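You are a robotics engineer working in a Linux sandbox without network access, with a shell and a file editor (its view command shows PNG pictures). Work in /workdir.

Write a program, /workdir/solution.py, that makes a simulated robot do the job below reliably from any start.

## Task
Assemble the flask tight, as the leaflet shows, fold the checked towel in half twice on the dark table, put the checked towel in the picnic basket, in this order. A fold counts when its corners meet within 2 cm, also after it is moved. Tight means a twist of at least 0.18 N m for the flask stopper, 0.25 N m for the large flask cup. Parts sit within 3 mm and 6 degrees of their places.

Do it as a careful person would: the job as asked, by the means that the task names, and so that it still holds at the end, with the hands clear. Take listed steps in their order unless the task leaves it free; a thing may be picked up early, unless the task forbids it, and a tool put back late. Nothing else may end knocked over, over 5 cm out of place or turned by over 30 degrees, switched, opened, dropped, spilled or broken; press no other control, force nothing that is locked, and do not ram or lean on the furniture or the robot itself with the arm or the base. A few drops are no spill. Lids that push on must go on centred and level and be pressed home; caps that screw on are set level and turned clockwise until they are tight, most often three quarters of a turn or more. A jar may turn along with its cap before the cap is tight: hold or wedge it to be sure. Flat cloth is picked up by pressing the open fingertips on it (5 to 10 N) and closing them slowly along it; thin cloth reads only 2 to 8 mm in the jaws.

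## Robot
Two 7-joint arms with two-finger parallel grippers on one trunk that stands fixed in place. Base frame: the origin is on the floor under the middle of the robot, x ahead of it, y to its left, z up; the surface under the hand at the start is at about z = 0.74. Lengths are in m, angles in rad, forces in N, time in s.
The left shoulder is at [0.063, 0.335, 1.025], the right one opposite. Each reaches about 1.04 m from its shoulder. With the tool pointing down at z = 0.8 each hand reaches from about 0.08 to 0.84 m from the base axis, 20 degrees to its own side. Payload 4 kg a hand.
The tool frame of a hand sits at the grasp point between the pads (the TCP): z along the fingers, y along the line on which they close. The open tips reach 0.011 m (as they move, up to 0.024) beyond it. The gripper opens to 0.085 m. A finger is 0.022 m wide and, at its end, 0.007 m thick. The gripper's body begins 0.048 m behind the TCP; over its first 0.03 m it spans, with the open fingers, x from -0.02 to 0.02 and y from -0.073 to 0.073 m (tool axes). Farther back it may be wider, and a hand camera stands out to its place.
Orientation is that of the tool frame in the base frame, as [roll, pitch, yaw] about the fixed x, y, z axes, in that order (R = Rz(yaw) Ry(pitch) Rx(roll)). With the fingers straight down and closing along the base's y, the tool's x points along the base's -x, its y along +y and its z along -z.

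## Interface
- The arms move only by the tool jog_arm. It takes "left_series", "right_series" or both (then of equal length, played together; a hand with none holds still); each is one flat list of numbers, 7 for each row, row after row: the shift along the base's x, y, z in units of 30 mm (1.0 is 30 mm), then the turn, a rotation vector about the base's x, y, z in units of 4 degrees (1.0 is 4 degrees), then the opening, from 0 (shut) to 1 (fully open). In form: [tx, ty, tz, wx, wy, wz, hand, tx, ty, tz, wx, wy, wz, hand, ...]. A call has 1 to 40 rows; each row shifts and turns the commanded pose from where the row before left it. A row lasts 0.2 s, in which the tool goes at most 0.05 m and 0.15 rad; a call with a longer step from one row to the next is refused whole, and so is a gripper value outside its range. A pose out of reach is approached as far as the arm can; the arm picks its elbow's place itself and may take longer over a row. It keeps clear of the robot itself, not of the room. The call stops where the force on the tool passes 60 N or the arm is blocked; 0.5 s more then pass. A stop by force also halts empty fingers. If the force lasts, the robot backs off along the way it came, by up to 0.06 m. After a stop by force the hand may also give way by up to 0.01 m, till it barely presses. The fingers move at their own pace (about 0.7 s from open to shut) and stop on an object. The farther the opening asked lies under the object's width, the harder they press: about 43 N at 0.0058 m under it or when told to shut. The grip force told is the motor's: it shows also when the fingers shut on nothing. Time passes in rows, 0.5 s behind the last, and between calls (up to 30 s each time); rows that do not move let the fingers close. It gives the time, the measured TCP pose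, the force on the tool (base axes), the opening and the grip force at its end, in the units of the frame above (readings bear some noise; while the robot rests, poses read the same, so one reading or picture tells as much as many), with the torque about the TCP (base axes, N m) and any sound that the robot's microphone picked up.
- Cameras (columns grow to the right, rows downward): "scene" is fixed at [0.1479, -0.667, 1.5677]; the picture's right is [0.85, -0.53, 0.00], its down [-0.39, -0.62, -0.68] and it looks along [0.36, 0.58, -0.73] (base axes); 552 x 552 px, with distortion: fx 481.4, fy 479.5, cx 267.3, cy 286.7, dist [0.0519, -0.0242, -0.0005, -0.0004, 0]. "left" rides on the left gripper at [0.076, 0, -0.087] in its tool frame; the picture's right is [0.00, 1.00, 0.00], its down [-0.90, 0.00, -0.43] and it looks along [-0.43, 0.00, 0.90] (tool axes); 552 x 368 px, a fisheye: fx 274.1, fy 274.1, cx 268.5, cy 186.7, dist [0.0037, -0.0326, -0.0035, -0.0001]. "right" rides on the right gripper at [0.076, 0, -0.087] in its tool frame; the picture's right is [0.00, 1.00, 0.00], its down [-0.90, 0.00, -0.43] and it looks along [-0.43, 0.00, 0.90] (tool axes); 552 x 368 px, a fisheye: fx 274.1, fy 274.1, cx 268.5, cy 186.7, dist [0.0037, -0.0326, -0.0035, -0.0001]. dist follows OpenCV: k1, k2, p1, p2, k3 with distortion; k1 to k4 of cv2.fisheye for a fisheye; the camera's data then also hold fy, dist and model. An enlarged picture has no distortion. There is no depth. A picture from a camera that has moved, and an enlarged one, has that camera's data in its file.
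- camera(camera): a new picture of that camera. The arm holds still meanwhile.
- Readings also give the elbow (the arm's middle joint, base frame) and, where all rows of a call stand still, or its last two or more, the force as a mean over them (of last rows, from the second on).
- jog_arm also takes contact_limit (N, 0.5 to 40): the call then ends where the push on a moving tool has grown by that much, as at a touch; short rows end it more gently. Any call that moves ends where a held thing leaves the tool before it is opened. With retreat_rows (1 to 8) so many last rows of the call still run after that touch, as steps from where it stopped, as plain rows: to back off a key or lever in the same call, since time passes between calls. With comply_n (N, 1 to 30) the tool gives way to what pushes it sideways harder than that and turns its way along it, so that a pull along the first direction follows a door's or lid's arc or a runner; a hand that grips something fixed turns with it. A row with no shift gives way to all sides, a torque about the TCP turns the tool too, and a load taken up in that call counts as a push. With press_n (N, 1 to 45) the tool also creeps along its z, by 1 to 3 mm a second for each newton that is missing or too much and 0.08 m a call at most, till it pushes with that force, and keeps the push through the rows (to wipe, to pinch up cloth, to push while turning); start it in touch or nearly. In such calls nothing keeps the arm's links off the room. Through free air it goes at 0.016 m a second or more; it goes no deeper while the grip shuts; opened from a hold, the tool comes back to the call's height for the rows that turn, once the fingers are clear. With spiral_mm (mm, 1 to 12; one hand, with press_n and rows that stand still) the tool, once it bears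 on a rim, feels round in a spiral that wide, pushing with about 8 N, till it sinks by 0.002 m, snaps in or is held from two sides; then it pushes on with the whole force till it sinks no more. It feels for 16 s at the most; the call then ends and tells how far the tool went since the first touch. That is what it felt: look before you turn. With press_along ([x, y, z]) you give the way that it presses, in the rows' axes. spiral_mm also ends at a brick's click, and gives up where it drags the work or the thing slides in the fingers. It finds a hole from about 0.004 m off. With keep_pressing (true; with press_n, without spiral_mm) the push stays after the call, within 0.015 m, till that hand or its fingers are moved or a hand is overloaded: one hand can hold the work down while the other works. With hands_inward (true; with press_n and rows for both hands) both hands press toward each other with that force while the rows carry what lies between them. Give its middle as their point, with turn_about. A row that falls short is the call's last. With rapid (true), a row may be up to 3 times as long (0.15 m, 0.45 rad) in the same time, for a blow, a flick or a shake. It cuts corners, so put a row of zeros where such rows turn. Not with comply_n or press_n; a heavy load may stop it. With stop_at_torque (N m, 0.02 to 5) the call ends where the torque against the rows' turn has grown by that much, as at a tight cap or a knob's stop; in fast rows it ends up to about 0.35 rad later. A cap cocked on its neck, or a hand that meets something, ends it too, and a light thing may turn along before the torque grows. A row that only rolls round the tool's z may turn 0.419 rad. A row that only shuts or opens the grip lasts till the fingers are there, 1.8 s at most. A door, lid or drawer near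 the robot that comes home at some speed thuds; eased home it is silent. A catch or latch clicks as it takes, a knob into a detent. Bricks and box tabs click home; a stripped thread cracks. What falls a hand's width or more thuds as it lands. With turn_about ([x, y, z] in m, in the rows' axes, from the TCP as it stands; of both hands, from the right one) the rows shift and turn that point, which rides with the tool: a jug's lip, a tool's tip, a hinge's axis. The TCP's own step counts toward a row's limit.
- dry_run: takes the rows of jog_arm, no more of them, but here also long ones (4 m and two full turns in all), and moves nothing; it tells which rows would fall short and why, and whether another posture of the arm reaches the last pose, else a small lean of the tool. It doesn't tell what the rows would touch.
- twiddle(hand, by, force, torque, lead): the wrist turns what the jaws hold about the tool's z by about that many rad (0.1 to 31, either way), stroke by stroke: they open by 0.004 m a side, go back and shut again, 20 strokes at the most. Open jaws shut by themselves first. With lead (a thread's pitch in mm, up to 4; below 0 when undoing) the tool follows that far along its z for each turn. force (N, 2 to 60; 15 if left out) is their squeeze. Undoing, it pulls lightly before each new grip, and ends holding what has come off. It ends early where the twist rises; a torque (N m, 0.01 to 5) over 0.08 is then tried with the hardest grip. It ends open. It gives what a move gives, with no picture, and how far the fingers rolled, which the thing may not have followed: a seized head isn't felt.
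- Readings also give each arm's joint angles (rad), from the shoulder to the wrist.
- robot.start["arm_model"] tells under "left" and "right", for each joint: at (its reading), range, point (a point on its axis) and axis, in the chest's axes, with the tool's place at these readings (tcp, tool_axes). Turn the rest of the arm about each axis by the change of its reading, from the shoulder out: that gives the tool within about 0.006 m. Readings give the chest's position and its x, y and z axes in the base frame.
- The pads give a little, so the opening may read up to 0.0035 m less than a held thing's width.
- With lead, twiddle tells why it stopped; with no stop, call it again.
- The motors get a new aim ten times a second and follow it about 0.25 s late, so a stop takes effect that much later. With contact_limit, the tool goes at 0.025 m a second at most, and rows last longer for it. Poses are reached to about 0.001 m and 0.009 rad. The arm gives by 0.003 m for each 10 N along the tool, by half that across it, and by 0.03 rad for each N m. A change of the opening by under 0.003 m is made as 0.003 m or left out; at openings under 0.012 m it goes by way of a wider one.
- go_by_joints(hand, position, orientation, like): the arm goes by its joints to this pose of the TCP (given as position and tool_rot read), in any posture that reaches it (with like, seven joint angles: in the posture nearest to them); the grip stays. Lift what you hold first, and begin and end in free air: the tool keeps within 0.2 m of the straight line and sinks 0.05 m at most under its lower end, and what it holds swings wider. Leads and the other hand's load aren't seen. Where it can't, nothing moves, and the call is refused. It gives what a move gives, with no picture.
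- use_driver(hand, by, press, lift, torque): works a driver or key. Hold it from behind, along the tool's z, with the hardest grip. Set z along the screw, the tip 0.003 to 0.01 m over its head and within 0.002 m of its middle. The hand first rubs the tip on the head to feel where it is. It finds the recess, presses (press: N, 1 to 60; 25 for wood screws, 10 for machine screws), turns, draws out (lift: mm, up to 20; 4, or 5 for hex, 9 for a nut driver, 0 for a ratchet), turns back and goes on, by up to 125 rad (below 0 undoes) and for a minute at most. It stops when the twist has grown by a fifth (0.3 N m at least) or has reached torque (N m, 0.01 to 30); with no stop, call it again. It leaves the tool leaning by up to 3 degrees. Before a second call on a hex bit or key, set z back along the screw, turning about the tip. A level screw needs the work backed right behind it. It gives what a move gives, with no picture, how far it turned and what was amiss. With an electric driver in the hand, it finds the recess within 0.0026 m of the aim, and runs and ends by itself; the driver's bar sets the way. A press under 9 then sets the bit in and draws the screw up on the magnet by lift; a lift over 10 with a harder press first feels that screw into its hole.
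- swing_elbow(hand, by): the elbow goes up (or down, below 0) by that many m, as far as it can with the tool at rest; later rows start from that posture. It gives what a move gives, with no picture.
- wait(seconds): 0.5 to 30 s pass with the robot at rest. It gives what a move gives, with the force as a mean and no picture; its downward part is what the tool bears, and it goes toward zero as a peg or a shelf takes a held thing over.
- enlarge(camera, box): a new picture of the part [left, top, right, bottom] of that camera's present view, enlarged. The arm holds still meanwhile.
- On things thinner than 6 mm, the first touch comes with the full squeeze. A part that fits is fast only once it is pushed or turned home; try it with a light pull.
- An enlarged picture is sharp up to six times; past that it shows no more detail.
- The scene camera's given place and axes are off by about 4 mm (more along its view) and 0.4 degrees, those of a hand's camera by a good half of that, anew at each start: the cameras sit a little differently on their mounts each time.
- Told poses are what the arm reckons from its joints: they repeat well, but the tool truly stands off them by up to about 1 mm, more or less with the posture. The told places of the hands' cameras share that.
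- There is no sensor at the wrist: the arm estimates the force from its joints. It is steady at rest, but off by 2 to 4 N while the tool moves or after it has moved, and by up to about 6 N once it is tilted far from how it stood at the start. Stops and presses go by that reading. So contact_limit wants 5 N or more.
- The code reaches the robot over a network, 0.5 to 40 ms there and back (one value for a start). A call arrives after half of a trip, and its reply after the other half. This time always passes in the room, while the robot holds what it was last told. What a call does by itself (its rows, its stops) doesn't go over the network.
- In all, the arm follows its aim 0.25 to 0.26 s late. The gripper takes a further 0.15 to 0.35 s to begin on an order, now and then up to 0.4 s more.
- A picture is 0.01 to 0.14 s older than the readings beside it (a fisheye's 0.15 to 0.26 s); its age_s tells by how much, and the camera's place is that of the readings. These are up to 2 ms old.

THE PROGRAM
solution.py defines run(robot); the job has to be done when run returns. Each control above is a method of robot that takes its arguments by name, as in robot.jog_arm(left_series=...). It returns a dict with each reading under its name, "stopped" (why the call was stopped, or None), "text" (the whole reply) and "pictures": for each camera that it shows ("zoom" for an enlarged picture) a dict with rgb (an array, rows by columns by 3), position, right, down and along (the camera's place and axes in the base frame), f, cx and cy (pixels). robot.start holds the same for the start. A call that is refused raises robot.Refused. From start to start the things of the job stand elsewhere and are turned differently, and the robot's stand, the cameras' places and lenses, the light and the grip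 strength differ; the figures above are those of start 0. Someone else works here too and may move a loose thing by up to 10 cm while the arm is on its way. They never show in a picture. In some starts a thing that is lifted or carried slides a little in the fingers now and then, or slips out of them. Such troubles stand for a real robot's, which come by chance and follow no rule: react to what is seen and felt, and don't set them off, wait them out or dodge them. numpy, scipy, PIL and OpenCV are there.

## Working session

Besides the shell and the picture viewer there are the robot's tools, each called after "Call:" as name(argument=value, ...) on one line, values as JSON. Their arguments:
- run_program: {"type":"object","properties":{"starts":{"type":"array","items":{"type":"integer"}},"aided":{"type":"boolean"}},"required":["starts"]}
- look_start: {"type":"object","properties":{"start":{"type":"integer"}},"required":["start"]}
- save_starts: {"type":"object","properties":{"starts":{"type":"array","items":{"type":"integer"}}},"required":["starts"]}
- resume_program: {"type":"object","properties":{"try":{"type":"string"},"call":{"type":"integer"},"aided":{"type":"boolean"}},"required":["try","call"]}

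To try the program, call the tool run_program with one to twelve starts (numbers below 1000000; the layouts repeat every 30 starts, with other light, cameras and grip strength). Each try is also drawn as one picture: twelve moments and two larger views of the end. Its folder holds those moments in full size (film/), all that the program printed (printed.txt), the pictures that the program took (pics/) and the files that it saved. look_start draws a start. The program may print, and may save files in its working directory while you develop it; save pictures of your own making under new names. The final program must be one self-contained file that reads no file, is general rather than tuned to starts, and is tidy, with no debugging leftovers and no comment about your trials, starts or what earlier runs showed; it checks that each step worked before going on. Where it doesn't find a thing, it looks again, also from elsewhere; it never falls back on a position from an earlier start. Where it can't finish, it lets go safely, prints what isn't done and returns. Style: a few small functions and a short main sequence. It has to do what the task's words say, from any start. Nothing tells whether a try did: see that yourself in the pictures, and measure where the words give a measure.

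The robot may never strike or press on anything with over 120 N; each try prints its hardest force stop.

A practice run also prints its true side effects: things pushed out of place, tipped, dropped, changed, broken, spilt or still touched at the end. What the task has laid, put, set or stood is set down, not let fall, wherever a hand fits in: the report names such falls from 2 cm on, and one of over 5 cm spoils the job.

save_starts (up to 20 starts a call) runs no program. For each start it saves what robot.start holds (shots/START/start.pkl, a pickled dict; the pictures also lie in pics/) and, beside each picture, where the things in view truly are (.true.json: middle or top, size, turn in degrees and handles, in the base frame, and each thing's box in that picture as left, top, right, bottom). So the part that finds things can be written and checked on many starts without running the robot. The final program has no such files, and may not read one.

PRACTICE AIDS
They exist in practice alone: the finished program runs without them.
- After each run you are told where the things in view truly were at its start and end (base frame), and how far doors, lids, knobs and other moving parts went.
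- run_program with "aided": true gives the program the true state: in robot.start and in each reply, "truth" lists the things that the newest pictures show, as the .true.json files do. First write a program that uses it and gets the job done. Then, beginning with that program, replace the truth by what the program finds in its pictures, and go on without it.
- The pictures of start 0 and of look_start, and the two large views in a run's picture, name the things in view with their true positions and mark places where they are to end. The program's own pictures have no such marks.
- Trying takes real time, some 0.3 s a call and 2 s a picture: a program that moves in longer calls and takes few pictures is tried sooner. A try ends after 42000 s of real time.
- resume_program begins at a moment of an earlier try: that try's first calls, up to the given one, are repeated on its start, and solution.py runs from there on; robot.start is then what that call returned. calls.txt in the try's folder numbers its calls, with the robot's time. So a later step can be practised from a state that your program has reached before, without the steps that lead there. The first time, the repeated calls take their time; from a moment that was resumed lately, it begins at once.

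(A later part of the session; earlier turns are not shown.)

```bash
cd /workdir && ls && wc -l src/*.py dev/*.py && cat mk.sh && cat src/a_core.py
```

```text
__pycache__
dev
log.txt
mk.sh
pics
runs
shots
solution.py
src
start0
   244 src/a_core.py
   230 src/b_see.py
   203 src/c_table.py
   447 src/d_flask.py
   317 src/e_cloth.py
   185 src/f_towel.py
    13 dev/brief.py
    24 dev/cam.py
    10 dev/cand.py
    18 dev/choose.py
    92 dev/cloth.py
     4 dev/common.py
    21 dev/dbg.py
    11 dev/k.py
     1 dev/layouts.py
    31 dev/lib0.py
    14 dev/lv.py
    13 dev/mont.py
   185 dev/old_c_055.py
   170 dev/old_cloth.py
   336 dev/old_d_055.py
   278 dev/old_e_054.py
   157 dev/old_e_towel.py
   296 dev/old_e_unpinch.py
   161 dev/old_f_054.py
   147 dev/old_f_centre2.py
   153 dev/old_f_clamp.py
   162 dev/old_f_flip.py
   162 dev/old_f_flip2.py
   186 dev/old_f_foldback.py
   163 dev/old_f_ridge.py
   172 dev/old_f_tablead.py
    10 dev/re_outline.py
    11 dev/sights.py
    31 dev/sv.py
    13 dev/t1.py
    12 dev/t10.py
    11 dev/t11.py
    14 dev/t2.py
    23 dev/t3.py
    28 dev/t4.py
    13 dev/t5.py
    12 dev/t6.py
    11 dev/t7.py
    19 dev/t8.py
    18 dev/t9.py
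    17 dev/tab.py
     1 dev/var.py
    58 dev/x1.py
    26 dev/x10.py
     7 dev/x11.py
     6 dev/x12.py
    19 dev/x13.py
    11 dev/x14.py
    14 dev/x15.py
     8 dev/x16.py
     2 dev/x17.py
    33 dev/x18.py
    10 dev/x2.py
    10 dev/x3.py
    10 dev/x4.py
     4 dev/x5.py
    27 dev/x6.py
    20 dev/x7.py
    16 dev/x8.py
     8 dev/x9.py
  5139 total
#!/bin/sh
cat src/*.py dev/dbg.py "$@" > solution.py && python3 -m py_compile solution.py
"""Assemble the tea flask, fold the checked towel twice and lay it in the picnic basket."""
from collections import namedtuple

import cv2
import numpy as np
from scipy import ndimage, optimize
from scipy.spatial.transform import Rotation

TABLE = 0.74                                # height of the table top
JAWS = 0.085                                # widest opening
LENS = np.array([0.076, 0.0, -0.087])       # hand camera in the tool frame
PALM = 0.047                                # from the TCP back to the gripper's body
UPPER, FORE = 0.421, 0.314                  # lengths of upper arm and forearm
UP = np.array([0.0, 0.0, 1.0])
FLIP = np.diag([1.0, -1.0, -1.0])


class Failure(Exception):
    """A step could not be done."""


class Mishap(Failure):
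    """A step went wrong, but is worth another try."""


# ---------------------------------------------------------------- geometry

def at(xy, height):
    """The point that lies so high above the table."""
    return np.array([xy[0], xy[1], TABLE + height])


def heading(angle):
    return np.array([np.cos(angle), np.sin(angle)])


def bearing(vector):
    return np.arctan2(vector[1], vector[0])


def wrap(angle):
    return (angle + np.pi) % (2 * np.pi) - np.pi


def length(vector):
    return np.linalg.norm(vector, axis=-1)


def tool_axes(attitude):
    """Tool frame for (yaw, pitch, roll). At zero it points down with its camera on the +x side;
    pitch swings the fingertips toward the camera's side, roll swings them to the left of it."""
    yaw, pitch, roll = attitude
    return Rotation.from_euler("ZYX", [yaw, -pitch, roll]).as_matrix() @ FLIP


def tip_reach(width):
    """How far the fingertips stand beyond the TCP at this opening."""
    return np.sqrt(0.0575 ** 2 - (width / 2 - 0.0052) ** 2) - 0.0333


# ---------------------------------------------------------------- arms

class Arm:
    """One arm with its gripper and camera; both arms share one dict of readings."""

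    def __init__(self, robot, side, readings):
        self.robot, self.side, self.readings = robot, side, readings
        self.winding = -1 if side == "left" else 1
        self.shoulder = np.array([0.06, -0.33 * self.winding, 1.025])
        self.width = min(self.opening, JAWS)
        self.lens_error = np.zeros(3)
        self.load = self.wood = None
        self.lens = self.picture()
        self.lens_axes = {name: self.axes.T @ self.lens[name] for name in ("right", "down", "along")}
        self.resync()

    def read(self, name):
        return np.array(self.readings[f"{self.side}_{name}"])

    @property
    def position(self):
        return self.read("position")

    @property
    def axes(self):
        return Rotation.from_euler("xyz", self.read("tool_rot")).as_matrix()

    @property
    def opening(self):
        return float(self.read("opening"))

    def call(self, control, **arguments):
        reply = getattr(self.robot, control)(**arguments)
        self.readings.update(reply)
        return reply

    def resync(self):
        """Take the measured pose as the commanded one, with the yaw wound as the last joint is."""
        yaw, pitch, roll = Rotation.from_matrix(self.axes @ FLIP).as_euler("ZYX")
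        wrist = self.position - 0.31 * self.axes[:, 2]
        wound = bearing(wrist - self.read("elbow")) + self.winding * self.read("joint angles")[6]
        self.aim = self.position
        self.attitude = np.array([wound + wrap(yaw - wound), -pitch, roll])

    def posture(self, position, attitude, margin=0.0):
        """The joint angles for a pose with the elbow straight up, or None if it is too near or too far."""
        axes = tool_axes(attitude)
        span = position - 0.31 * axes[:, 2] - self.shoulder
        reach = length(span)
        if not 0.245 + margin < reach < 0.735 - margin:
            return None
        lean = np.arccos(span[2] / reach) - np.arccos((reach ** 2 + UPPER ** 2 - FORE ** 2) / (2 * UPPER * reach))
        bend = np.arccos((reach ** 2 - UPPER ** 2 - FORE ** 2) / (2 * UPPER * FORE))
        forearm = Rotation.from_euler("ZY", [bearing(span), lean + bend])
        roll, flex, spin = (forearm.inv() * Rotation.from_matrix(axes @ np.diag([-1, -1, 1]))).as_euler("ZYZ")
        if abs(roll) > np.pi / 2:
            roll, flex, spin = wrap(roll + np.pi), -flex, wrap(spin + np.pi)
        return np.array([bearing(span) * self.winding, lean, 0, bend, -roll * self.winding, flex, -spin * self.winding])

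    def reaches(self, position, attitude, margin=0.015):
        """Whether the arm gets to this pose with some play left in its joints."""
        joints = self.posture(position, attitude, margin)
        return joints is not None and abs(joints[5]) < 1.95 and abs(attitude[0] - joints[0] * self.winding) < 2.7

    def swing(self, position, attitude):
        """Go to a pose by the joints, ending with the elbow up."""
        self.call("go_by_joints", hand=self.side, position=[float(value) for value in position],
                  orientation=Rotation.from_matrix(tool_axes(attitude)).as_euler("xyz").tolist(),
                  like=self.posture(position, attitude).tolist())
        self.aim, self.attitude = np.array(position), np.array(attitude)

    def rows(self, poses, widths=None):
        """Rows of jog_arm that lead through these (position, attitude) poses."""
        rows, here, axes = [], self.aim, tool_axes(self.attitude)
        for (position, attitude), width in zip(poses, widths or [self.width] * len(poses)):
            turned = tool_axes(attitude)
            turn = Rotation.from_matrix(turned @ axes.T).as_rotvec(degrees=True)
            rows += [*(position - here) / 0.03, *turn / 4, width / JAWS]
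            here, axes = position, turned
        return [float(value) for value in rows]

    def line(self, position=None, attitude=None, step=0.04, count=None, start=None):
        """Evenly spaced poses from the present (or the given) pose to another."""
        here, held = start or (self.aim, self.attitude)
        position = here if position is None else np.asarray(position, float)
        attitude = held if attitude is None else np.asarray(attitude, float)
        count = count or int(max(length(position - here) / step, np.abs(attitude - held).sum() / 0.14)) + 1
        return [(here + (position - here) * k / count, held + (attitude - held) * k / count)
                for k in range(1, count + 1)]

    def go(self, position=None, attitude=None, step=0.04, pause=0, **options):
        poses = self.line(position, attitude, step)
        return play({self: poses + poses[-1:] * pause}, **options)

    def grip(self, width):
        self.width = float(np.clip(width, 0, JAWS))
        return self.go()

    def settle(self, position, attitude):
        """Go to a pose and trim away what the joints' friction leaves over."""
        self.go(position, attitude, pause=1)
        for _ in range(4):
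            miss = position - self.position
            lean = Rotation.from_matrix(tool_axes(attitude) @ self.axes.T).as_rotvec()
            if length(miss[:2]) < 0.0004 and length(lean[:2]) < 0.005:
                break
            row = [*0.7 * miss / 0.03, *0.5 * np.degrees(lean) / 4, self.width / JAWS]
            self.call("jog_arm", **{f"{self.side}_series": [float(value) for value in row]})

    def picture(self):
        return self.call("camera", camera=self.side)["pictures"][self.side]

    def close_up(self, centre, radius):
        """An enlarged picture of the level disc around this point."""
        camera = dict(self.lens, position=self.position + self.axes @ LENS,
                      **{name: self.axes @ axis for name, axis in self.lens_axes.items()})
        outline = project(camera, centre + radius * SPOKES)
        box = np.clip([outline.min(0), outline.max(0)], 0, camera["rgb"].shape[1::-1]).ravel()
        return self.call("enlarge", camera=self.side, box=[int(v) for v in box])["pictures"]["zoom"]


def play(paths, **options):
    """Move one arm or both through their poses; True if all of them were reached."""
    count = max(map(len, paths.values()))
    paths = {arm: poses + poses[-1:] * (count - len(poses)) for arm, poses in paths.items()}
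    for first in range(0, count, 40):
        part = {arm: poses[first:first + 40] for arm, poses in paths.items()}
        series = {f"{arm.side}_series": arm.rows(poses) for arm, poses in part.items()}
        reply = next(iter(paths)).call("jog_arm", **series, **options)
        arrived = not reply["stopped"] and "out of reach" not in reply["text"]
        for arm, poses in part.items():
            arm.aim, arm.attitude = poses[-1]
            if not arrived or "press_n" in options:
                arm.resync()
        if not arrived:
            return False
    return True


# ---------------------------------------------------------------- pictures

SPOKES = np.array([[*heading(angle), 0] for angle in np.linspace(0, 2 * np.pi, 72, endpoint=False)])


def project(camera, points):
    """Pixel (column, row) of base-frame points."""
    offset = np.asarray(points) - camera["position"]
    x, y, z = (offset @ camera[name] for name in ("right", "down", "along"))
    if camera.get("model") == "fisheye":
        off_axis = np.hypot(x, y) + 1e-9
        angle = np.arctan2(off_axis, z)
        scale = angle * np.polyval([*camera["dist"][::-1], 1], angle ** 2) / off_axis
    else:
        scale = 1 / np.maximum(z, 1e-6)
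    return np.stack([camera["cx"] + camera["f"] * x * scale,
                     camera["cy"] + camera.get("fy", camera["f"]) * y * scale], -1)


def sample(camera, points, image=None):
    """What the picture (or an image of the same view) shows at a 2-d array of points."""
    image = camera["rgb"] if image is None else image
    pixels = project(camera, points).astype(np.float32)
    return cv2.remap(image.astype(np.float32), pixels, None, cv2.INTER_LINEAR, borderMode=cv2.BORDER_REPLICATE)


def rim_contrast(camera, centre, radii):
    """For each radius, how strongly the colour changes across that circle, all the way round."""
    polar = np.sqrt(sample(camera, centre + SPOKES[:, None] * radii[:, None]))
    return length(np.gradient(cv2.GaussianBlur(polar, (7, 1), 1.3), axis=1).mean(0))


def fit_rims(camera, guess, rims, span=0.006):
    """Centre of the level concentric rims near the guess, and how clear they are."""
    def contrast(shift, pitch):
        radii = np.arange(min(rims) - 0.0012, max(rims) + 0.0012, pitch)
        profile = rim_contrast(camera, guess + np.append(shift, 0) / 1000, radii)
        return sum(profile[np.abs(radii - rim) < 0.0007].max() for rim in rims)

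    steps = np.arange(-span, span + 1e-6, 0.001) * 1000
    rough = max((np.array([x, y]) for x in steps for y in steps), key=lambda shift: contrast(shift, 0.0004))
    simplex = rough + [[0, 0], [0.5, 0], [0, 0.5]]
    best = optimize.minimize(lambda shift: -contrast(shift, 0.0001), rough, method="Nelder-Mead",
                             options={"initial_simplex": simplex, "xatol": 0.02, "fatol": 1e-3})
    return guess + np.append(best.x, 0) / 1000, -best.fun
```

```bash
cd /workdir && cat src/b_see.py
```

```text
def in_view(camera, points):
    """Which points a hand camera sees past its open fingers."""
    column, row = np.moveaxis(project(camera, points), -1, 0)
    u, v = (column - camera["cx"]) / camera["f"], (row - camera["cy"]) / camera["f"]
    return (np.hypot(u, v) < 0.93) & (row > 1) & (v < 0.5) & ((v < 0.11) | (np.abs(u) < 0.26))


def tones(rgb, wood):
    """Log lightness, redness and blueness, each against the table's colour."""
    red, green, blue = np.moveaxis(np.log((rgb + 4.0) / (wood + 4.0)), -1, 0)
    return np.stack([green, red - green, blue - green], -1).astype(np.float32)


def wood_colour(camera):
    """The table's colour in this picture."""
    pixels = camera["rgb"][::3, ::3].reshape(-1, 3).astype(float) + 1
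    red, green, blue = pixels.T
    brown = (red > 1.25 * green) & (red < 1.65 * green) & (green > 1.2 * blue) & (green < 1.7 * blue) & (red > 45)
    return np.median(pixels[brown] if brown.sum() > 200 else pixels, axis=0)


def blend(views, points):
    """The tones at a 2-d array of points, mostly from the pictures that look most steeply on them."""
    total, weight = np.zeros(points.shape), np.full(points.shape[:2], 1e-9)
    for view in views:
        rays = view["position"] - points
        share = in_view(view, points) * (rays[..., 2] / length(rays)) ** 4
        total += share[..., None] * tones(sample(view, points), wood_colour(view))
        weight += share
    return total / weight[..., None]


def annulus(inner, outer, pitch):
    """A filter that takes the mean between two radii."""
    steps = np.arange(-round(outer / pitch) - 1, round(outer / pitch) + 2) * pitch
    radius = np.hypot(*np.meshgrid(steps, steps))
    weights = np.clip(np.minimum(radius - inner, outer - radius) / pitch + 0.5, 0, 1)
    return (weights / weights.sum()).astype(np.float32)


def disc(radius):
    return cv2.getStructuringElement(cv2.MORPH_ELLIPSE, (2 * radius + 1, 2 * radius + 1))


class Grid:
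    """Square cells over a stretch of the table; the first index runs along x."""

    def __init__(self, low, high, pitch):
        self.low, self.pitch = np.array(low, float), pitch
        self.xy = np.stack(np.meshgrid(*(np.arange(a, b, pitch) for a, b in zip(low, high)), indexing="ij"), -1)
        self.shape = self.xy.shape[:2]

    def level(self, height):
        return np.dstack([self.xy, np.full(self.shape, TABLE + height)])

    def places(self, cells):
        """Where these cells lie, given in OpenCV's order."""
        return self.low + cells.reshape(-1, 2)[:, ::-1] * self.pitch

    def lookup(self, values, xy):
        index = np.moveaxis((np.asarray(xy)[..., :2] - self.low) / self.pitch, -1, 0)
        return ndimage.map_coordinates(values, index.reshape(2, -1), order=1, mode="nearest").reshape(index.shape[1:])


def hull(mask):
    """The filled convex hull of a mask."""
    filled = np.zeros(mask.shape, np.uint8)
    if mask.any():
        cv2.fillConvexPoly(filled, cv2.convexHull(cv2.findNonZero(mask.astype(np.uint8))), 1)
    return filled > 0


def blobs(mask):
    """The connected pieces of a mask, largest first."""
    labels, count = ndimage.label(mask)
    sizes = np.bincount(labels.ravel())[1:]
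    return [labels == index + 1 for index in np.argsort(-sizes)[:20]] if count else []


def morph(mask, operation, radius):
    return cv2.morphologyEx(mask.astype(np.uint8), operation, disc(radius)) > 0


def peaks(grid, score, least, count):
    """The places of the highest separate peaks of a score."""
    cells = np.argwhere((score == ndimage.maximum_filter(score, round(0.04 / grid.pitch))) & (score > least))
    cells = sorted(map(tuple, cells), key=lambda cell: -score[cell])[:count]
    V["scores"] = [score[cell] for cell in cells]
    return [grid.xy[cell] for cell in cells]


# ---------------------------------------------------------------- the flask's parts

# Sizes in m. radius: of the outline; waist: where the pads take it, so far (hold) under its top;
# hole, rim: radii of the top face; tone: that face's colour, as tones() gives it; clear: the least contrast of its rims;
# seat: height of the part's foot in the finished flask; thread: how far it screws down to that.
Part = namedtuple("Part", "name radius waist hold hole rim height tone clear seat thread")
FLASK = Part("tea flask", 0.0303, 0.0234, 0.028, 0.0148, 0.0176, 0.162, (0.55, -0.32, 0.29), 0.5, 0.000, 0)
SLEEVE = Part("cork sleeve", 0.0303, 0.0303, 0.008, 0.0273, 0.0303, 0.060, (0.25, -0.04, -0.05), 0.4, 0.030, 0)
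BAND = Part("grip band", 0.0303, 0.0303, 0.010, 0.0273, 0.0303, 0.018, (0.42, -0.08, -0.65), 0.5, 0.090, 0)
RING = Part("shoulder ring", 0.0282, 0.0282, 0.008, 0.0239, 0.0282, 0.010, (0.15, 0.20, -0.12), 0.4, 0.130, 0)
INFUSER = Part("leaf infuser", 0.0173, 0.0173, 0.005, 0.0109, 0.0173, 0.050, (0.70, -0.31, 0.31), 0.6, 0.120, 0)
SEAL = Part("stopper seal", 0.0174, 0.0174, 0.007, 0.0079, 0.0174, 0.012, (-0.30, 0.65, 0.23), 0.45, 0.167, 0)
STOPPER = Part("flask stopper", 0.0174, 0.0174, 0.011, 0, 0.0172, 0.023, (-0.15, -0.28, 0.29), 0.5, 0.170, 0.006)
SMALL_CUP = Part("small flask cup", 0.0222, 0.0222, 0.020, 0, 0.0219, 0.048, (0.95, -0.32, 0.28), 0.7, 0.150, 0)
LARGE_CUP = Part("large flask cup", 0.0270, 0.0270, 0.020, 0, 0.0267, 0.062, (0.20, -0.65, 0.14), 0.18, 0.140, 0.0045)
PARTS = (SLEEVE, BAND, RING, INFUSER, SEAL, STOPPER, SMALL_CUP, LARGE_CUP)
BY_NAME = {part.name: part for part in (FLASK, *PARTS)}
TWISTS = {STOPPER.name: 0.3, LARGE_CUP.name: 0.4}       # N m; well over what counts as tight
LEAD = 0.003                                # pitch of both threads
TONE_WEIGHTS = np.array([0.4, 1.5, 1.0], np.float32)

# A part that has fallen over. hue: the redness and blueness of its side; light: the range of its lightness;
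# profile: (radius, height) from the foot up; grip: the (radius, height) where it is taken;
# tilts: the angles from upright at which it may have come to rest.
Shape = namedtuple("Shape", "hue light profile grip tilts")
LYING, UPSIDE_DOWN = np.pi / 2, np.pi
SHAPES = {
    FLASK.name: Shape((-0.33, 0.14), (-3, 3), ((0.03, 0), (0.0267, 0.04), (0.0267, 0.13), (0.018, 0.162)),
                      (0.0267, 0.09), (LYING,)),
    SLEEVE.name: Shape((-0.02, -0.15), (-0.8, 3), ((0.0303, 0), (0.0303, 0.06)), (0.0303, 0.03), (LYING,)),
    BAND.name: Shape((-0.06, -0.7), (-0.8, 3), ((0.0303, 0), (0.0303, 0.018)), (0.0303, 0.009), (LYING,)),
    RING.name: Shape((0.22, -0.18), (-0.8, 3), ((0.0282, 0), (0.0282, 0.01)), (0.0282, 0.005), (LYING,)),
    INFUSER.name: Shape((-0.27, 0.23), (-3, 3), ((0.014, 0), (0.014, 0.042), (0.0173, 0.042), (0.0173, 0.05)),
                        (0.0173, 0.044), (LYING - 0.1, UPSIDE_DOWN)),
    SEAL.name: Shape((0.6, 0.2), (-3, 0.3), ((0.0095, 0), (0.0095, 0.005), (0.0174, 0.005), (0.0174, 0.012)),
                     (0.0174, 0.007), (LYING, UPSIDE_DOWN)),
    STOPPER.name: Shape((-0.25, 0.24), (-3, -0.1), ((0.007, 0), (0.007, 0.007), (0.0174, 0.007), (0.0174, 0.023)),
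                        (0.0174, 0.015), (0.6, LYING, UPSIDE_DOWN)),
    SMALL_CUP.name: Shape((-0.27, 0.22), (-0.3, 3), ((0.0222, 0), (0.0222, 0.048)), (0.0222, 0.024), (LYING, UPSIDE_DOWN)),
    LARGE_CUP.name: Shape((-0.6, 0.06), (-3, 3), ((0.027, 0), (0.027, 0.062)), (0.027, 0.031), (LYING, UPSIDE_DOWN))}


def rims_of(part):
    return [radius for radius in (part.hole, part.rim) if radius]


def stray(image, part):
    """How far these tones lie from that of the part's top."""
    return length((image - np.float32(part.tone)) * TONE_WEIGHTS)


def likeness(part, image, pitch):
    """For each cell of a level view in tones, how much it looks like the middle of the part's top."""
    def mean(values, inner, outer):
        return cv2.filter2D(values, -1, annulus(inner, outer, pitch))

    radius = 0.022 if part is FLASK else part.rim
    inner = part.hole + 0.0007 if part.hole else -1
    face = mean(image, inner, radius - 0.0007)
    contrast = [length(face - mean(image, radius + 0.002, radius + 0.006))]
    if part.hole:
        contrast.append(length(face - mean(image, part.hole - 0.005, part.hole - 0.001)))
    contrast = np.minimum(np.mean(contrast, 0), 2 * np.min(contrast, 0)).clip(0, 0.6 if part.hole else 0.3)
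    return contrast - 2 * mean(stray(image, part), inner, radius - 0.0007)


def candidates(part, views, on_table):
    """The likeliest places of an upright part in these hand pictures, best first."""
    grid = Grid((0.2, -0.8), (0.95, 0.85), 0.002)
    total, weight = np.zeros(grid.shape), np.zeros(grid.shape)
    points = grid.level(part.height)
    for view in views:
        row, column = ((view["position"][:2] - grid.low) / grid.pitch).astype(int)
        window = np.s_[max(row - 140, 0):row + 140, max(column - 130, 0):max(column + 130, 1)]
        seen = cv2.erode(in_view(view, points[window]).astype(np.uint8), disc(int(part.radius / grid.pitch)),
                         borderValue=0)
        rays = view["position"] - points[window]
        share = seen * (rays[..., 2] / length(rays)) ** 6
        total[window] += share * likeness(part, tones(sample(view, points[window]), wood_colour(view)), grid.pitch)
        weight[window] += share
    return peaks(grid, np.where((weight > 0.05) & on_table(grid.xy), total / (weight + 1e-9), -9), -0.6, 3)


def hue_share(image, shape):
    """From 0 for the table to 1 where these tones are those of the part's side."""
    ratio = (image[..., 1] + 1j * image[..., 2]) / complex(*shape.hue)
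    lit = (shape.light[0] < image[..., 0]) & (image[..., 0] < shape.light[1])
    return np.float32(lit * np.clip(2.2 * (ratio.real - 0.48), 0, 1) * np.clip(3 - 4.5 * np.abs(np.angle(ratio)), 0, 1))


def extent(part):
    """How far a part reaches from its middle."""
    return np.hypot(part.radius, part.height / 2)


def fallen_candidates(part, views, on_table):
    """The likeliest places of a part that may lie any way up, best first."""
    grid, blur = Grid((0.2, -0.8), (0.95, 0.85), 0.003), extent(part) / 0.006
    share = hue_share(blend(views, grid.level(part.radius)), SHAPES[part.name])
    score = ndimage.gaussian_filter(share, blur) - ndimage.gaussian_filter(share, 2 * blur)
    return peaks(grid, score * on_table(grid.xy), 0.06, 3)


def grip_height(shape, tilt):
    """How high above the table a part's grip lies when it rests at this tilt."""
    return max(radius * np.sin(tilt) - (height - shape.grip[1]) * np.cos(tilt) for radius, height in shape.profile)


def silhouette(lens, grid, shape, grip, tilt, toward):
    """The cells of the table that a part hides from the lens, with its grip at this point and tilted that way."""
    axes = Rotation.from_euler("ZY", [toward, tilt]).as_matrix()
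    rays = np.array([grip + (radius * SPOKES + (height - shape.grip[1]) * UP) @ axes.T - lens
                     for radius, height in shape.profile])
    circles = ((lens + rays * (TABLE - lens[2]) / rays[..., 2:])[..., 1::-1] - grid.low[::-1]) / grid.pitch
    mask = np.zeros(grid.shape, np.uint8)
    for pair in zip(circles, circles[1:]):
        cv2.fillConvexPoly(mask, cv2.convexHull(np.int32(16 * np.vstack(pair))), 1, shift=4)
    return mask > 0


def fit_silhouette(camera, wood, part, xy):
    """(merit, xy of the grip, tilt, toward) for the resting pose near xy that best explains a close-up."""
    shape, lens, play_cells = SHAPES[part.name], camera["position"], 30
    grid = Grid(xy - 1.3 * extent(part) - 0.035, xy + 1.3 * extent(part) + 0.035, 0.0007)
    share = hue_share(tones(sample(camera, grid.level(0), cv2.blur(camera["rgb"], (3, 3))), wood), shape)
    fits = []
    for tilt in shape.tilts:
        height = grip_height(shape, tilt)
        for toward in np.arange(1 if tilt == UPSIDE_DOWN else 48) * np.pi / 24:
            grip = xy + (shape.grip[1] - shape.profile[-1][1] / 2) * np.sin(tilt) * heading(toward)
            mask = silhouette(lens, grid, shape, at(grip, height), tilt, toward)[(slice(play_cells, -play_cells),) * 2]
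            inner, outer = mask & ~morph(mask, cv2.MORPH_ERODE, 4), morph(mask, cv2.MORPH_DILATE, 4) & ~mask
            response = cv2.matchTemplate(share, np.float32(inner / inner.sum() - outer / outer.sum()), cv2.TM_CCORR)
            shift = (np.array(cv2.minMaxLoc(response)[3][::-1]) - play_cells) * grid.pitch
            fits.append((response.max(), grip + shift * (1 - height / (lens[2] - TABLE)), tilt, toward))
    V["fits"] = [(round(max(f[0] for f in fits if f[2] == t), 2), round(t, 1)) for t in shape.tilts]
    return max(fits, key=lambda fit: fit[0])
```

```bash
cd /workdir && cat src/c_table.py
```

```text
# ---------------------------------------------------------------- the table

# tilt: from upright, or None if that is not known; toward: the bearing to which a tilted thing's top points
Thing = namedtuple("Thing", "xy part tilt toward", defaults=(0, 0))
BASKET = (0.29, 0.205, 0.055)               # its length, width and height


def front_edge(views, about, ys):
    """Where the table's near edge runs, given roughly that and the ys of its bare cells."""
    grid = Grid((about - 0.03, np.percentile(ys, 20)), (about + 0.03, np.percentile(ys, 80)), 0.002)
    woodiness = np.median(blend(views, grid.level(0)) @ [1, 3, 0], 1)
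    return grid.xy[np.argmax(np.gradient(ndimage.gaussian_filter1d(woodiness, 1))), 0, 0]


class Table:
    """What stands where: the top's edges, leaflets, low clutter, and loose things as upright cylinders."""

    def __init__(self, views):
        self.grid = grid = Grid((0.1, -1.1), (1.05, 0.95), 0.005)
        points, x = grid.level(0), grid.xy[..., 0]
        seen = np.array([in_view(view, points) for view in views])
        light, red, blue = np.moveaxis([tones(sample(view, points), wood_colour(view)) for view in views], -1, 0)
        wood = seen & (np.abs(light + 0.05) < 0.45) & (np.abs(red + 0.04) < 0.11) & (np.abs(blue - 0.04) < 0.12)
        grey = seen & (red < -0.17) & (blue > 0.12)
        self.bare = morph(wood.sum(0) > 0.25 * seen.sum(0), cv2.MORPH_OPEN, 1)
        top = blobs(morph(self.bare, cv2.MORPH_OPEN, 3))[0]
        self.front, self.back = front_edge(views, np.percentile(x[top], 0.2), grid.xy[top][:, 1]), np.percentile(x[top], 99.8)
        self.top = hull(blobs(morph(self.bare, cv2.MORPH_OPEN, 1))[0])
        paper = (grey.sum(0) > 0.5 * seen.sum(0)) & ~self.bare & (x > self.front) & (x < self.back - 0.01)
        self.tall = np.zeros(grid.shape, bool)
        for sheet in blobs(morph(morph(paper, cv2.MORPH_CLOSE, 1), cv2.MORPH_OPEN, 3)):
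            if sheet.sum() > 150 and x[sheet].max() > self.back - 0.1 and x[sheet].min() > self.front + 0.15:
                self.tall |= hull(sheet)
        self.to_tall, self.things = self.distances(self.tall), {}
        self.set_clutter(morph(~self.bare & (x > self.front + 0.015) & (x < self.back - 0.025), cv2.MORPH_OPEN, 1))

    def distances(self, mask):
        return ndimage.distance_transform_edt(~mask) * self.grid.pitch

    def set_clutter(self, mask):
        self.clutter, self.to_clutter = mask, self.distances(mask | self.tall)

    def wipe(self, xy, radius):
        """Strike a loose thing's own traces from the clutter."""
        away = length(self.grid.xy - xy)
        labels, _ = ndimage.label(self.clutter)
        for label in set(labels[away < radius]) - {0}:
            trace = labels == label
            self.set_clutter(self.clutter & ~(trace if away[trace].max() < radius + 0.06 else away < radius + 0.01))

    def holds(self, xy):
        """Whether a thing could stand at these places."""
        return ((self.grid.lookup(1.0 * self.top, xy) > 0.5) & (xy[..., 0] > self.front + 0.01) & (xy[..., 0] < self.back - 0.01)
                & (self.grid.lookup(self.to_tall, xy) > 0.01))

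    def apart(self, xy, but=()):
        """How far these places lie from the nearest loose thing's middle."""
        return np.min([np.ones(np.shape(xy)[:-1])] + [length(xy - thing.xy) for name, thing in self.things.items()
                                                      if name not in but], 0)

    def room(self, centres, radii, but=(), slack=0):
        """The least gap between these balls and everything that stands on the table, give or take the slack."""
        xy, height = centres[..., :2], centres[..., 2] - TABLE
        foot = xy - np.multiply.outer(height.clip(0, 0.29), [0.24, 0])        # leaflets lean back
        sides = [(self.grid.lookup(self.to_tall, foot), 0.29), (self.back + 0.03 - xy[..., 0], 9),
                 (self.grid.lookup(self.to_clutter, xy) - slack, 0.075)]
        sides += [(length(xy - thing.xy) - thing.part.radius - slack, thing.part.height)
                  for name, thing in self.things.items() if name not in but]
        gaps = [np.hypot(np.maximum(across, 0), np.maximum(height - top, 0)) for across, top in sides]
        return (np.min(gaps, 0) - radii).min(-1)

    def spots(self, name, near, apart):
        """Free places for a loose thing, best first: so far from the others, and near this place."""
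        xy = self.grid.xy[::3, ::3].reshape(-1, 2)
        xy = xy[(xy[:, 0] > self.front + 0.055) & (xy[:, 0] < self.back - 0.05)
                & (self.grid.lookup(self.to_clutter, xy) > 0.055)]
        gap = self.apart(xy, [name])
        order = np.argsort(0.1 * length(xy - near) - np.minimum(gap, apart))
        return xy[order][gap[order] > 0.07]


def hand_balls(position, attitude, width, load=None):
    """Balls that cover the hand and its load."""
    pad = width / 2
    paired = [(0, pad + 0.004, 0.008, 0.012), (0, pad + 0.012, -0.018, 0.015), (0, 0.052, -0.058, 0.022),
              (0.076, 0.02, -0.1, 0.03)]
    balls = paired + [(x, -y, z, radius) for x, y, z, radius in paired]
    balls = np.array(balls + [(0, 0, -z, 0.045) for z in (0.1, 0.15, 0.2, 0.25, 0.31)])
    centres, radii = position + balls[:, :3] @ tool_axes(attitude).T, balls[:, 3]
    if load:
        radius = load.part.radius
        centres, radii = np.vstack([centres, position - UP * (load.hang - radius / 2)]), np.append(radii, radius)
    return centres, radii


def hand_room(table, poses, width, load=None, but=(), slack=0):
    return min(table.room(*hand_balls(*pose, width, load), but, slack) for pose in poses)


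def draw_in(arm, position, attitude):
    """The place nearest to this one, at its height, that the arm reaches in this attitude."""
    outward = np.append(heading(bearing(position - 0.31 * tool_axes(attitude)[:, 2] - arm.shoulder)), 0)
    for shift in sorted(np.arange(-0.3, 0.15, 0.01), key=abs):
        if arm.reaches(position + shift * outward, attitude, 0.008):
            return position + shift * outward
    return position


def travel(arm, table, position, attitude, pause=0):
    """Go up, across and down to a pose, high enough to clear everything on the way even if it was shifted."""
    routes = []
    for height in np.arange(max(arm.aim[2], position[2]) - TABLE, 0.5, 0.03):
        over_start = draw_in(arm, at(arm.aim, height), arm.attitude)
        over_end = draw_in(arm, at(position, height), attitude)
        across = arm.line(over_end, attitude, 0.035, start=(over_start, arm.attitude))
        across = [(over_start, arm.attitude)] + [(draw_in(arm, *pose), pose[1]) for pose in across]
        room = hand_room(table, across, arm.width, arm.load, slack=0.1)
        routes.append((min(room, 0.02) - 0.001 * height, across + [(position, attitude)]))
        if room > 0.02:
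            break
    poses = []
    for pose in max(routes, key=lambda route: route[0])[1]:
        poses += arm.line(*pose, step=0.03 if arm.load else 0.045, start=poses[-1] if poses else None)
    if not play({arm: poses + poses[-1:] * pause}):
        raise Mishap(f"the {arm.side} arm was stopped on its way")


def best_attitude(arm, table, poses_of, width, pitches=(0,), but=(), yaws=np.arange(-3.6, 3.6, 0.15)):
    """(room, attitude) in which the arm reaches all positions of poses_of(attitude) with the most room."""
    choices = []
    for pitch in pitches:
        for yaw in yaws:
            attitude = np.array([yaw, pitch, 0])
            poses = [(position, attitude) for position in poses_of(attitude)]
            if all(arm.reaches(*pose) for pose in poses):
                room = hand_room(table, poses, width, but=but)
                twist = abs(yaw - bearing(poses[0][0] - arm.shoulder))
                choices.append((min(room, 0.025) - 0.002 * twist - 0.03 * abs(pitch), room, attitude))
    return max(choices, key=lambda choice: choice[0])[1:] if choices else (-1, None)


def rest_pose(arm):
    return np.array([0.42, 1.45 * arm.shoulder[1], 1.12]), np.array([0, 0.1, 0])


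def elbow_astray(arm):
    return abs(arm.read("joint angles")[2]) > 0.3


def rest(arm, table):
    """Park the arm high up on its own side, with its elbow up."""
    if length(arm.aim - rest_pose(arm)[0]) > 0.001:
        travel(arm, table, *rest_pose(arm))
    if elbow_astray(arm):
        arm.swing(*rest_pose(arm))


def get_ready(arms):
    """Bring both arms from any start to their resting places."""
    play({arm: arm.line([0.42, arm.aim[1], 1.15]) for arm in arms})
    for arm in arms:
        arm.swing(*rest_pose(arm))


def survey(arms):
    """Hand pictures of the whole table, in three rows."""
    views = []
    for x, pitch, order in [(0.64, 0.5, 1), (0.5, 0.35, -1), (0.43, -0.15, 1)]:
        for sideways in [(0.6, -0.2), (0.4, -0.4), (0.2, -0.6), (0.0, -0.75)][::order]:
            paths = {arm: arm.line([x, y, 1.08], (0, pitch, 0)) for arm, y in zip(arms, sideways)}
            play({arm: poses + poses[-1:] * 3 for arm, poses in paths.items()})
            views += [arm.picture() for arm in arms]
    for index, arm in enumerate(arms):
        arm.wood = np.median([wood_colour(view) for view in views[index::2]], 0)
    return views


def find_basket(views):
    """The middle of the wicker basket and the bearing of its long side, or None."""
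    grid = Grid((0.15, -1.15), (0.95, 0.15), 0.003)
    yellow = -blend(views, grid.level(BASKET[2]))[..., 1:].sum(-1)
    pieces = blobs(morph(cv2.GaussianBlur(yellow, (0, 0), 1.5) > 0.12, cv2.MORPH_OPEN, 8))
    if not pieces:
        return None

    def walls(pose, outset):
        ahead, left = heading(pose[2]), heading(pose[2] + np.pi / 2)
        corners = [pose[:2] + a * (BASKET[0] / 2 + outset) * ahead + b * (BASKET[1] / 2 + outset) * left
                   for a, b in ((1, 1), (1, -1), (-1, -1), (-1, 1), (1, 1))]
        return grid.lookup(yellow, np.linspace(corners[:-1], corners[1:], 40)[3:-3]).mean(0)

    def contrast(pose):
        return walls(pose, -0.005) - walls(pose, 0.005)

    box = grid.places(cv2.boxPoints(cv2.minAreaRect(cv2.findNonZero(pieces[0].astype(np.uint8)))))
    long = max(box[1] - box[0], box[2] - box[1], key=length)
    rough = np.append(box.mean(0), bearing(long * np.sign(long[0])))
    pose = optimize.minimize(lambda pose: -contrast(pose).sum(), rough, method="Nelder-Mead", options={
        "initial_simplex": rough + np.vstack([np.zeros(3), np.diag([0.005, 0.005, 0.03])])}).x
    log("basket", rough, pose, contrast(pose))
    return (pose[:2], pose[2]) if np.sort(contrast(pose))[1] > 0.05 else None
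```

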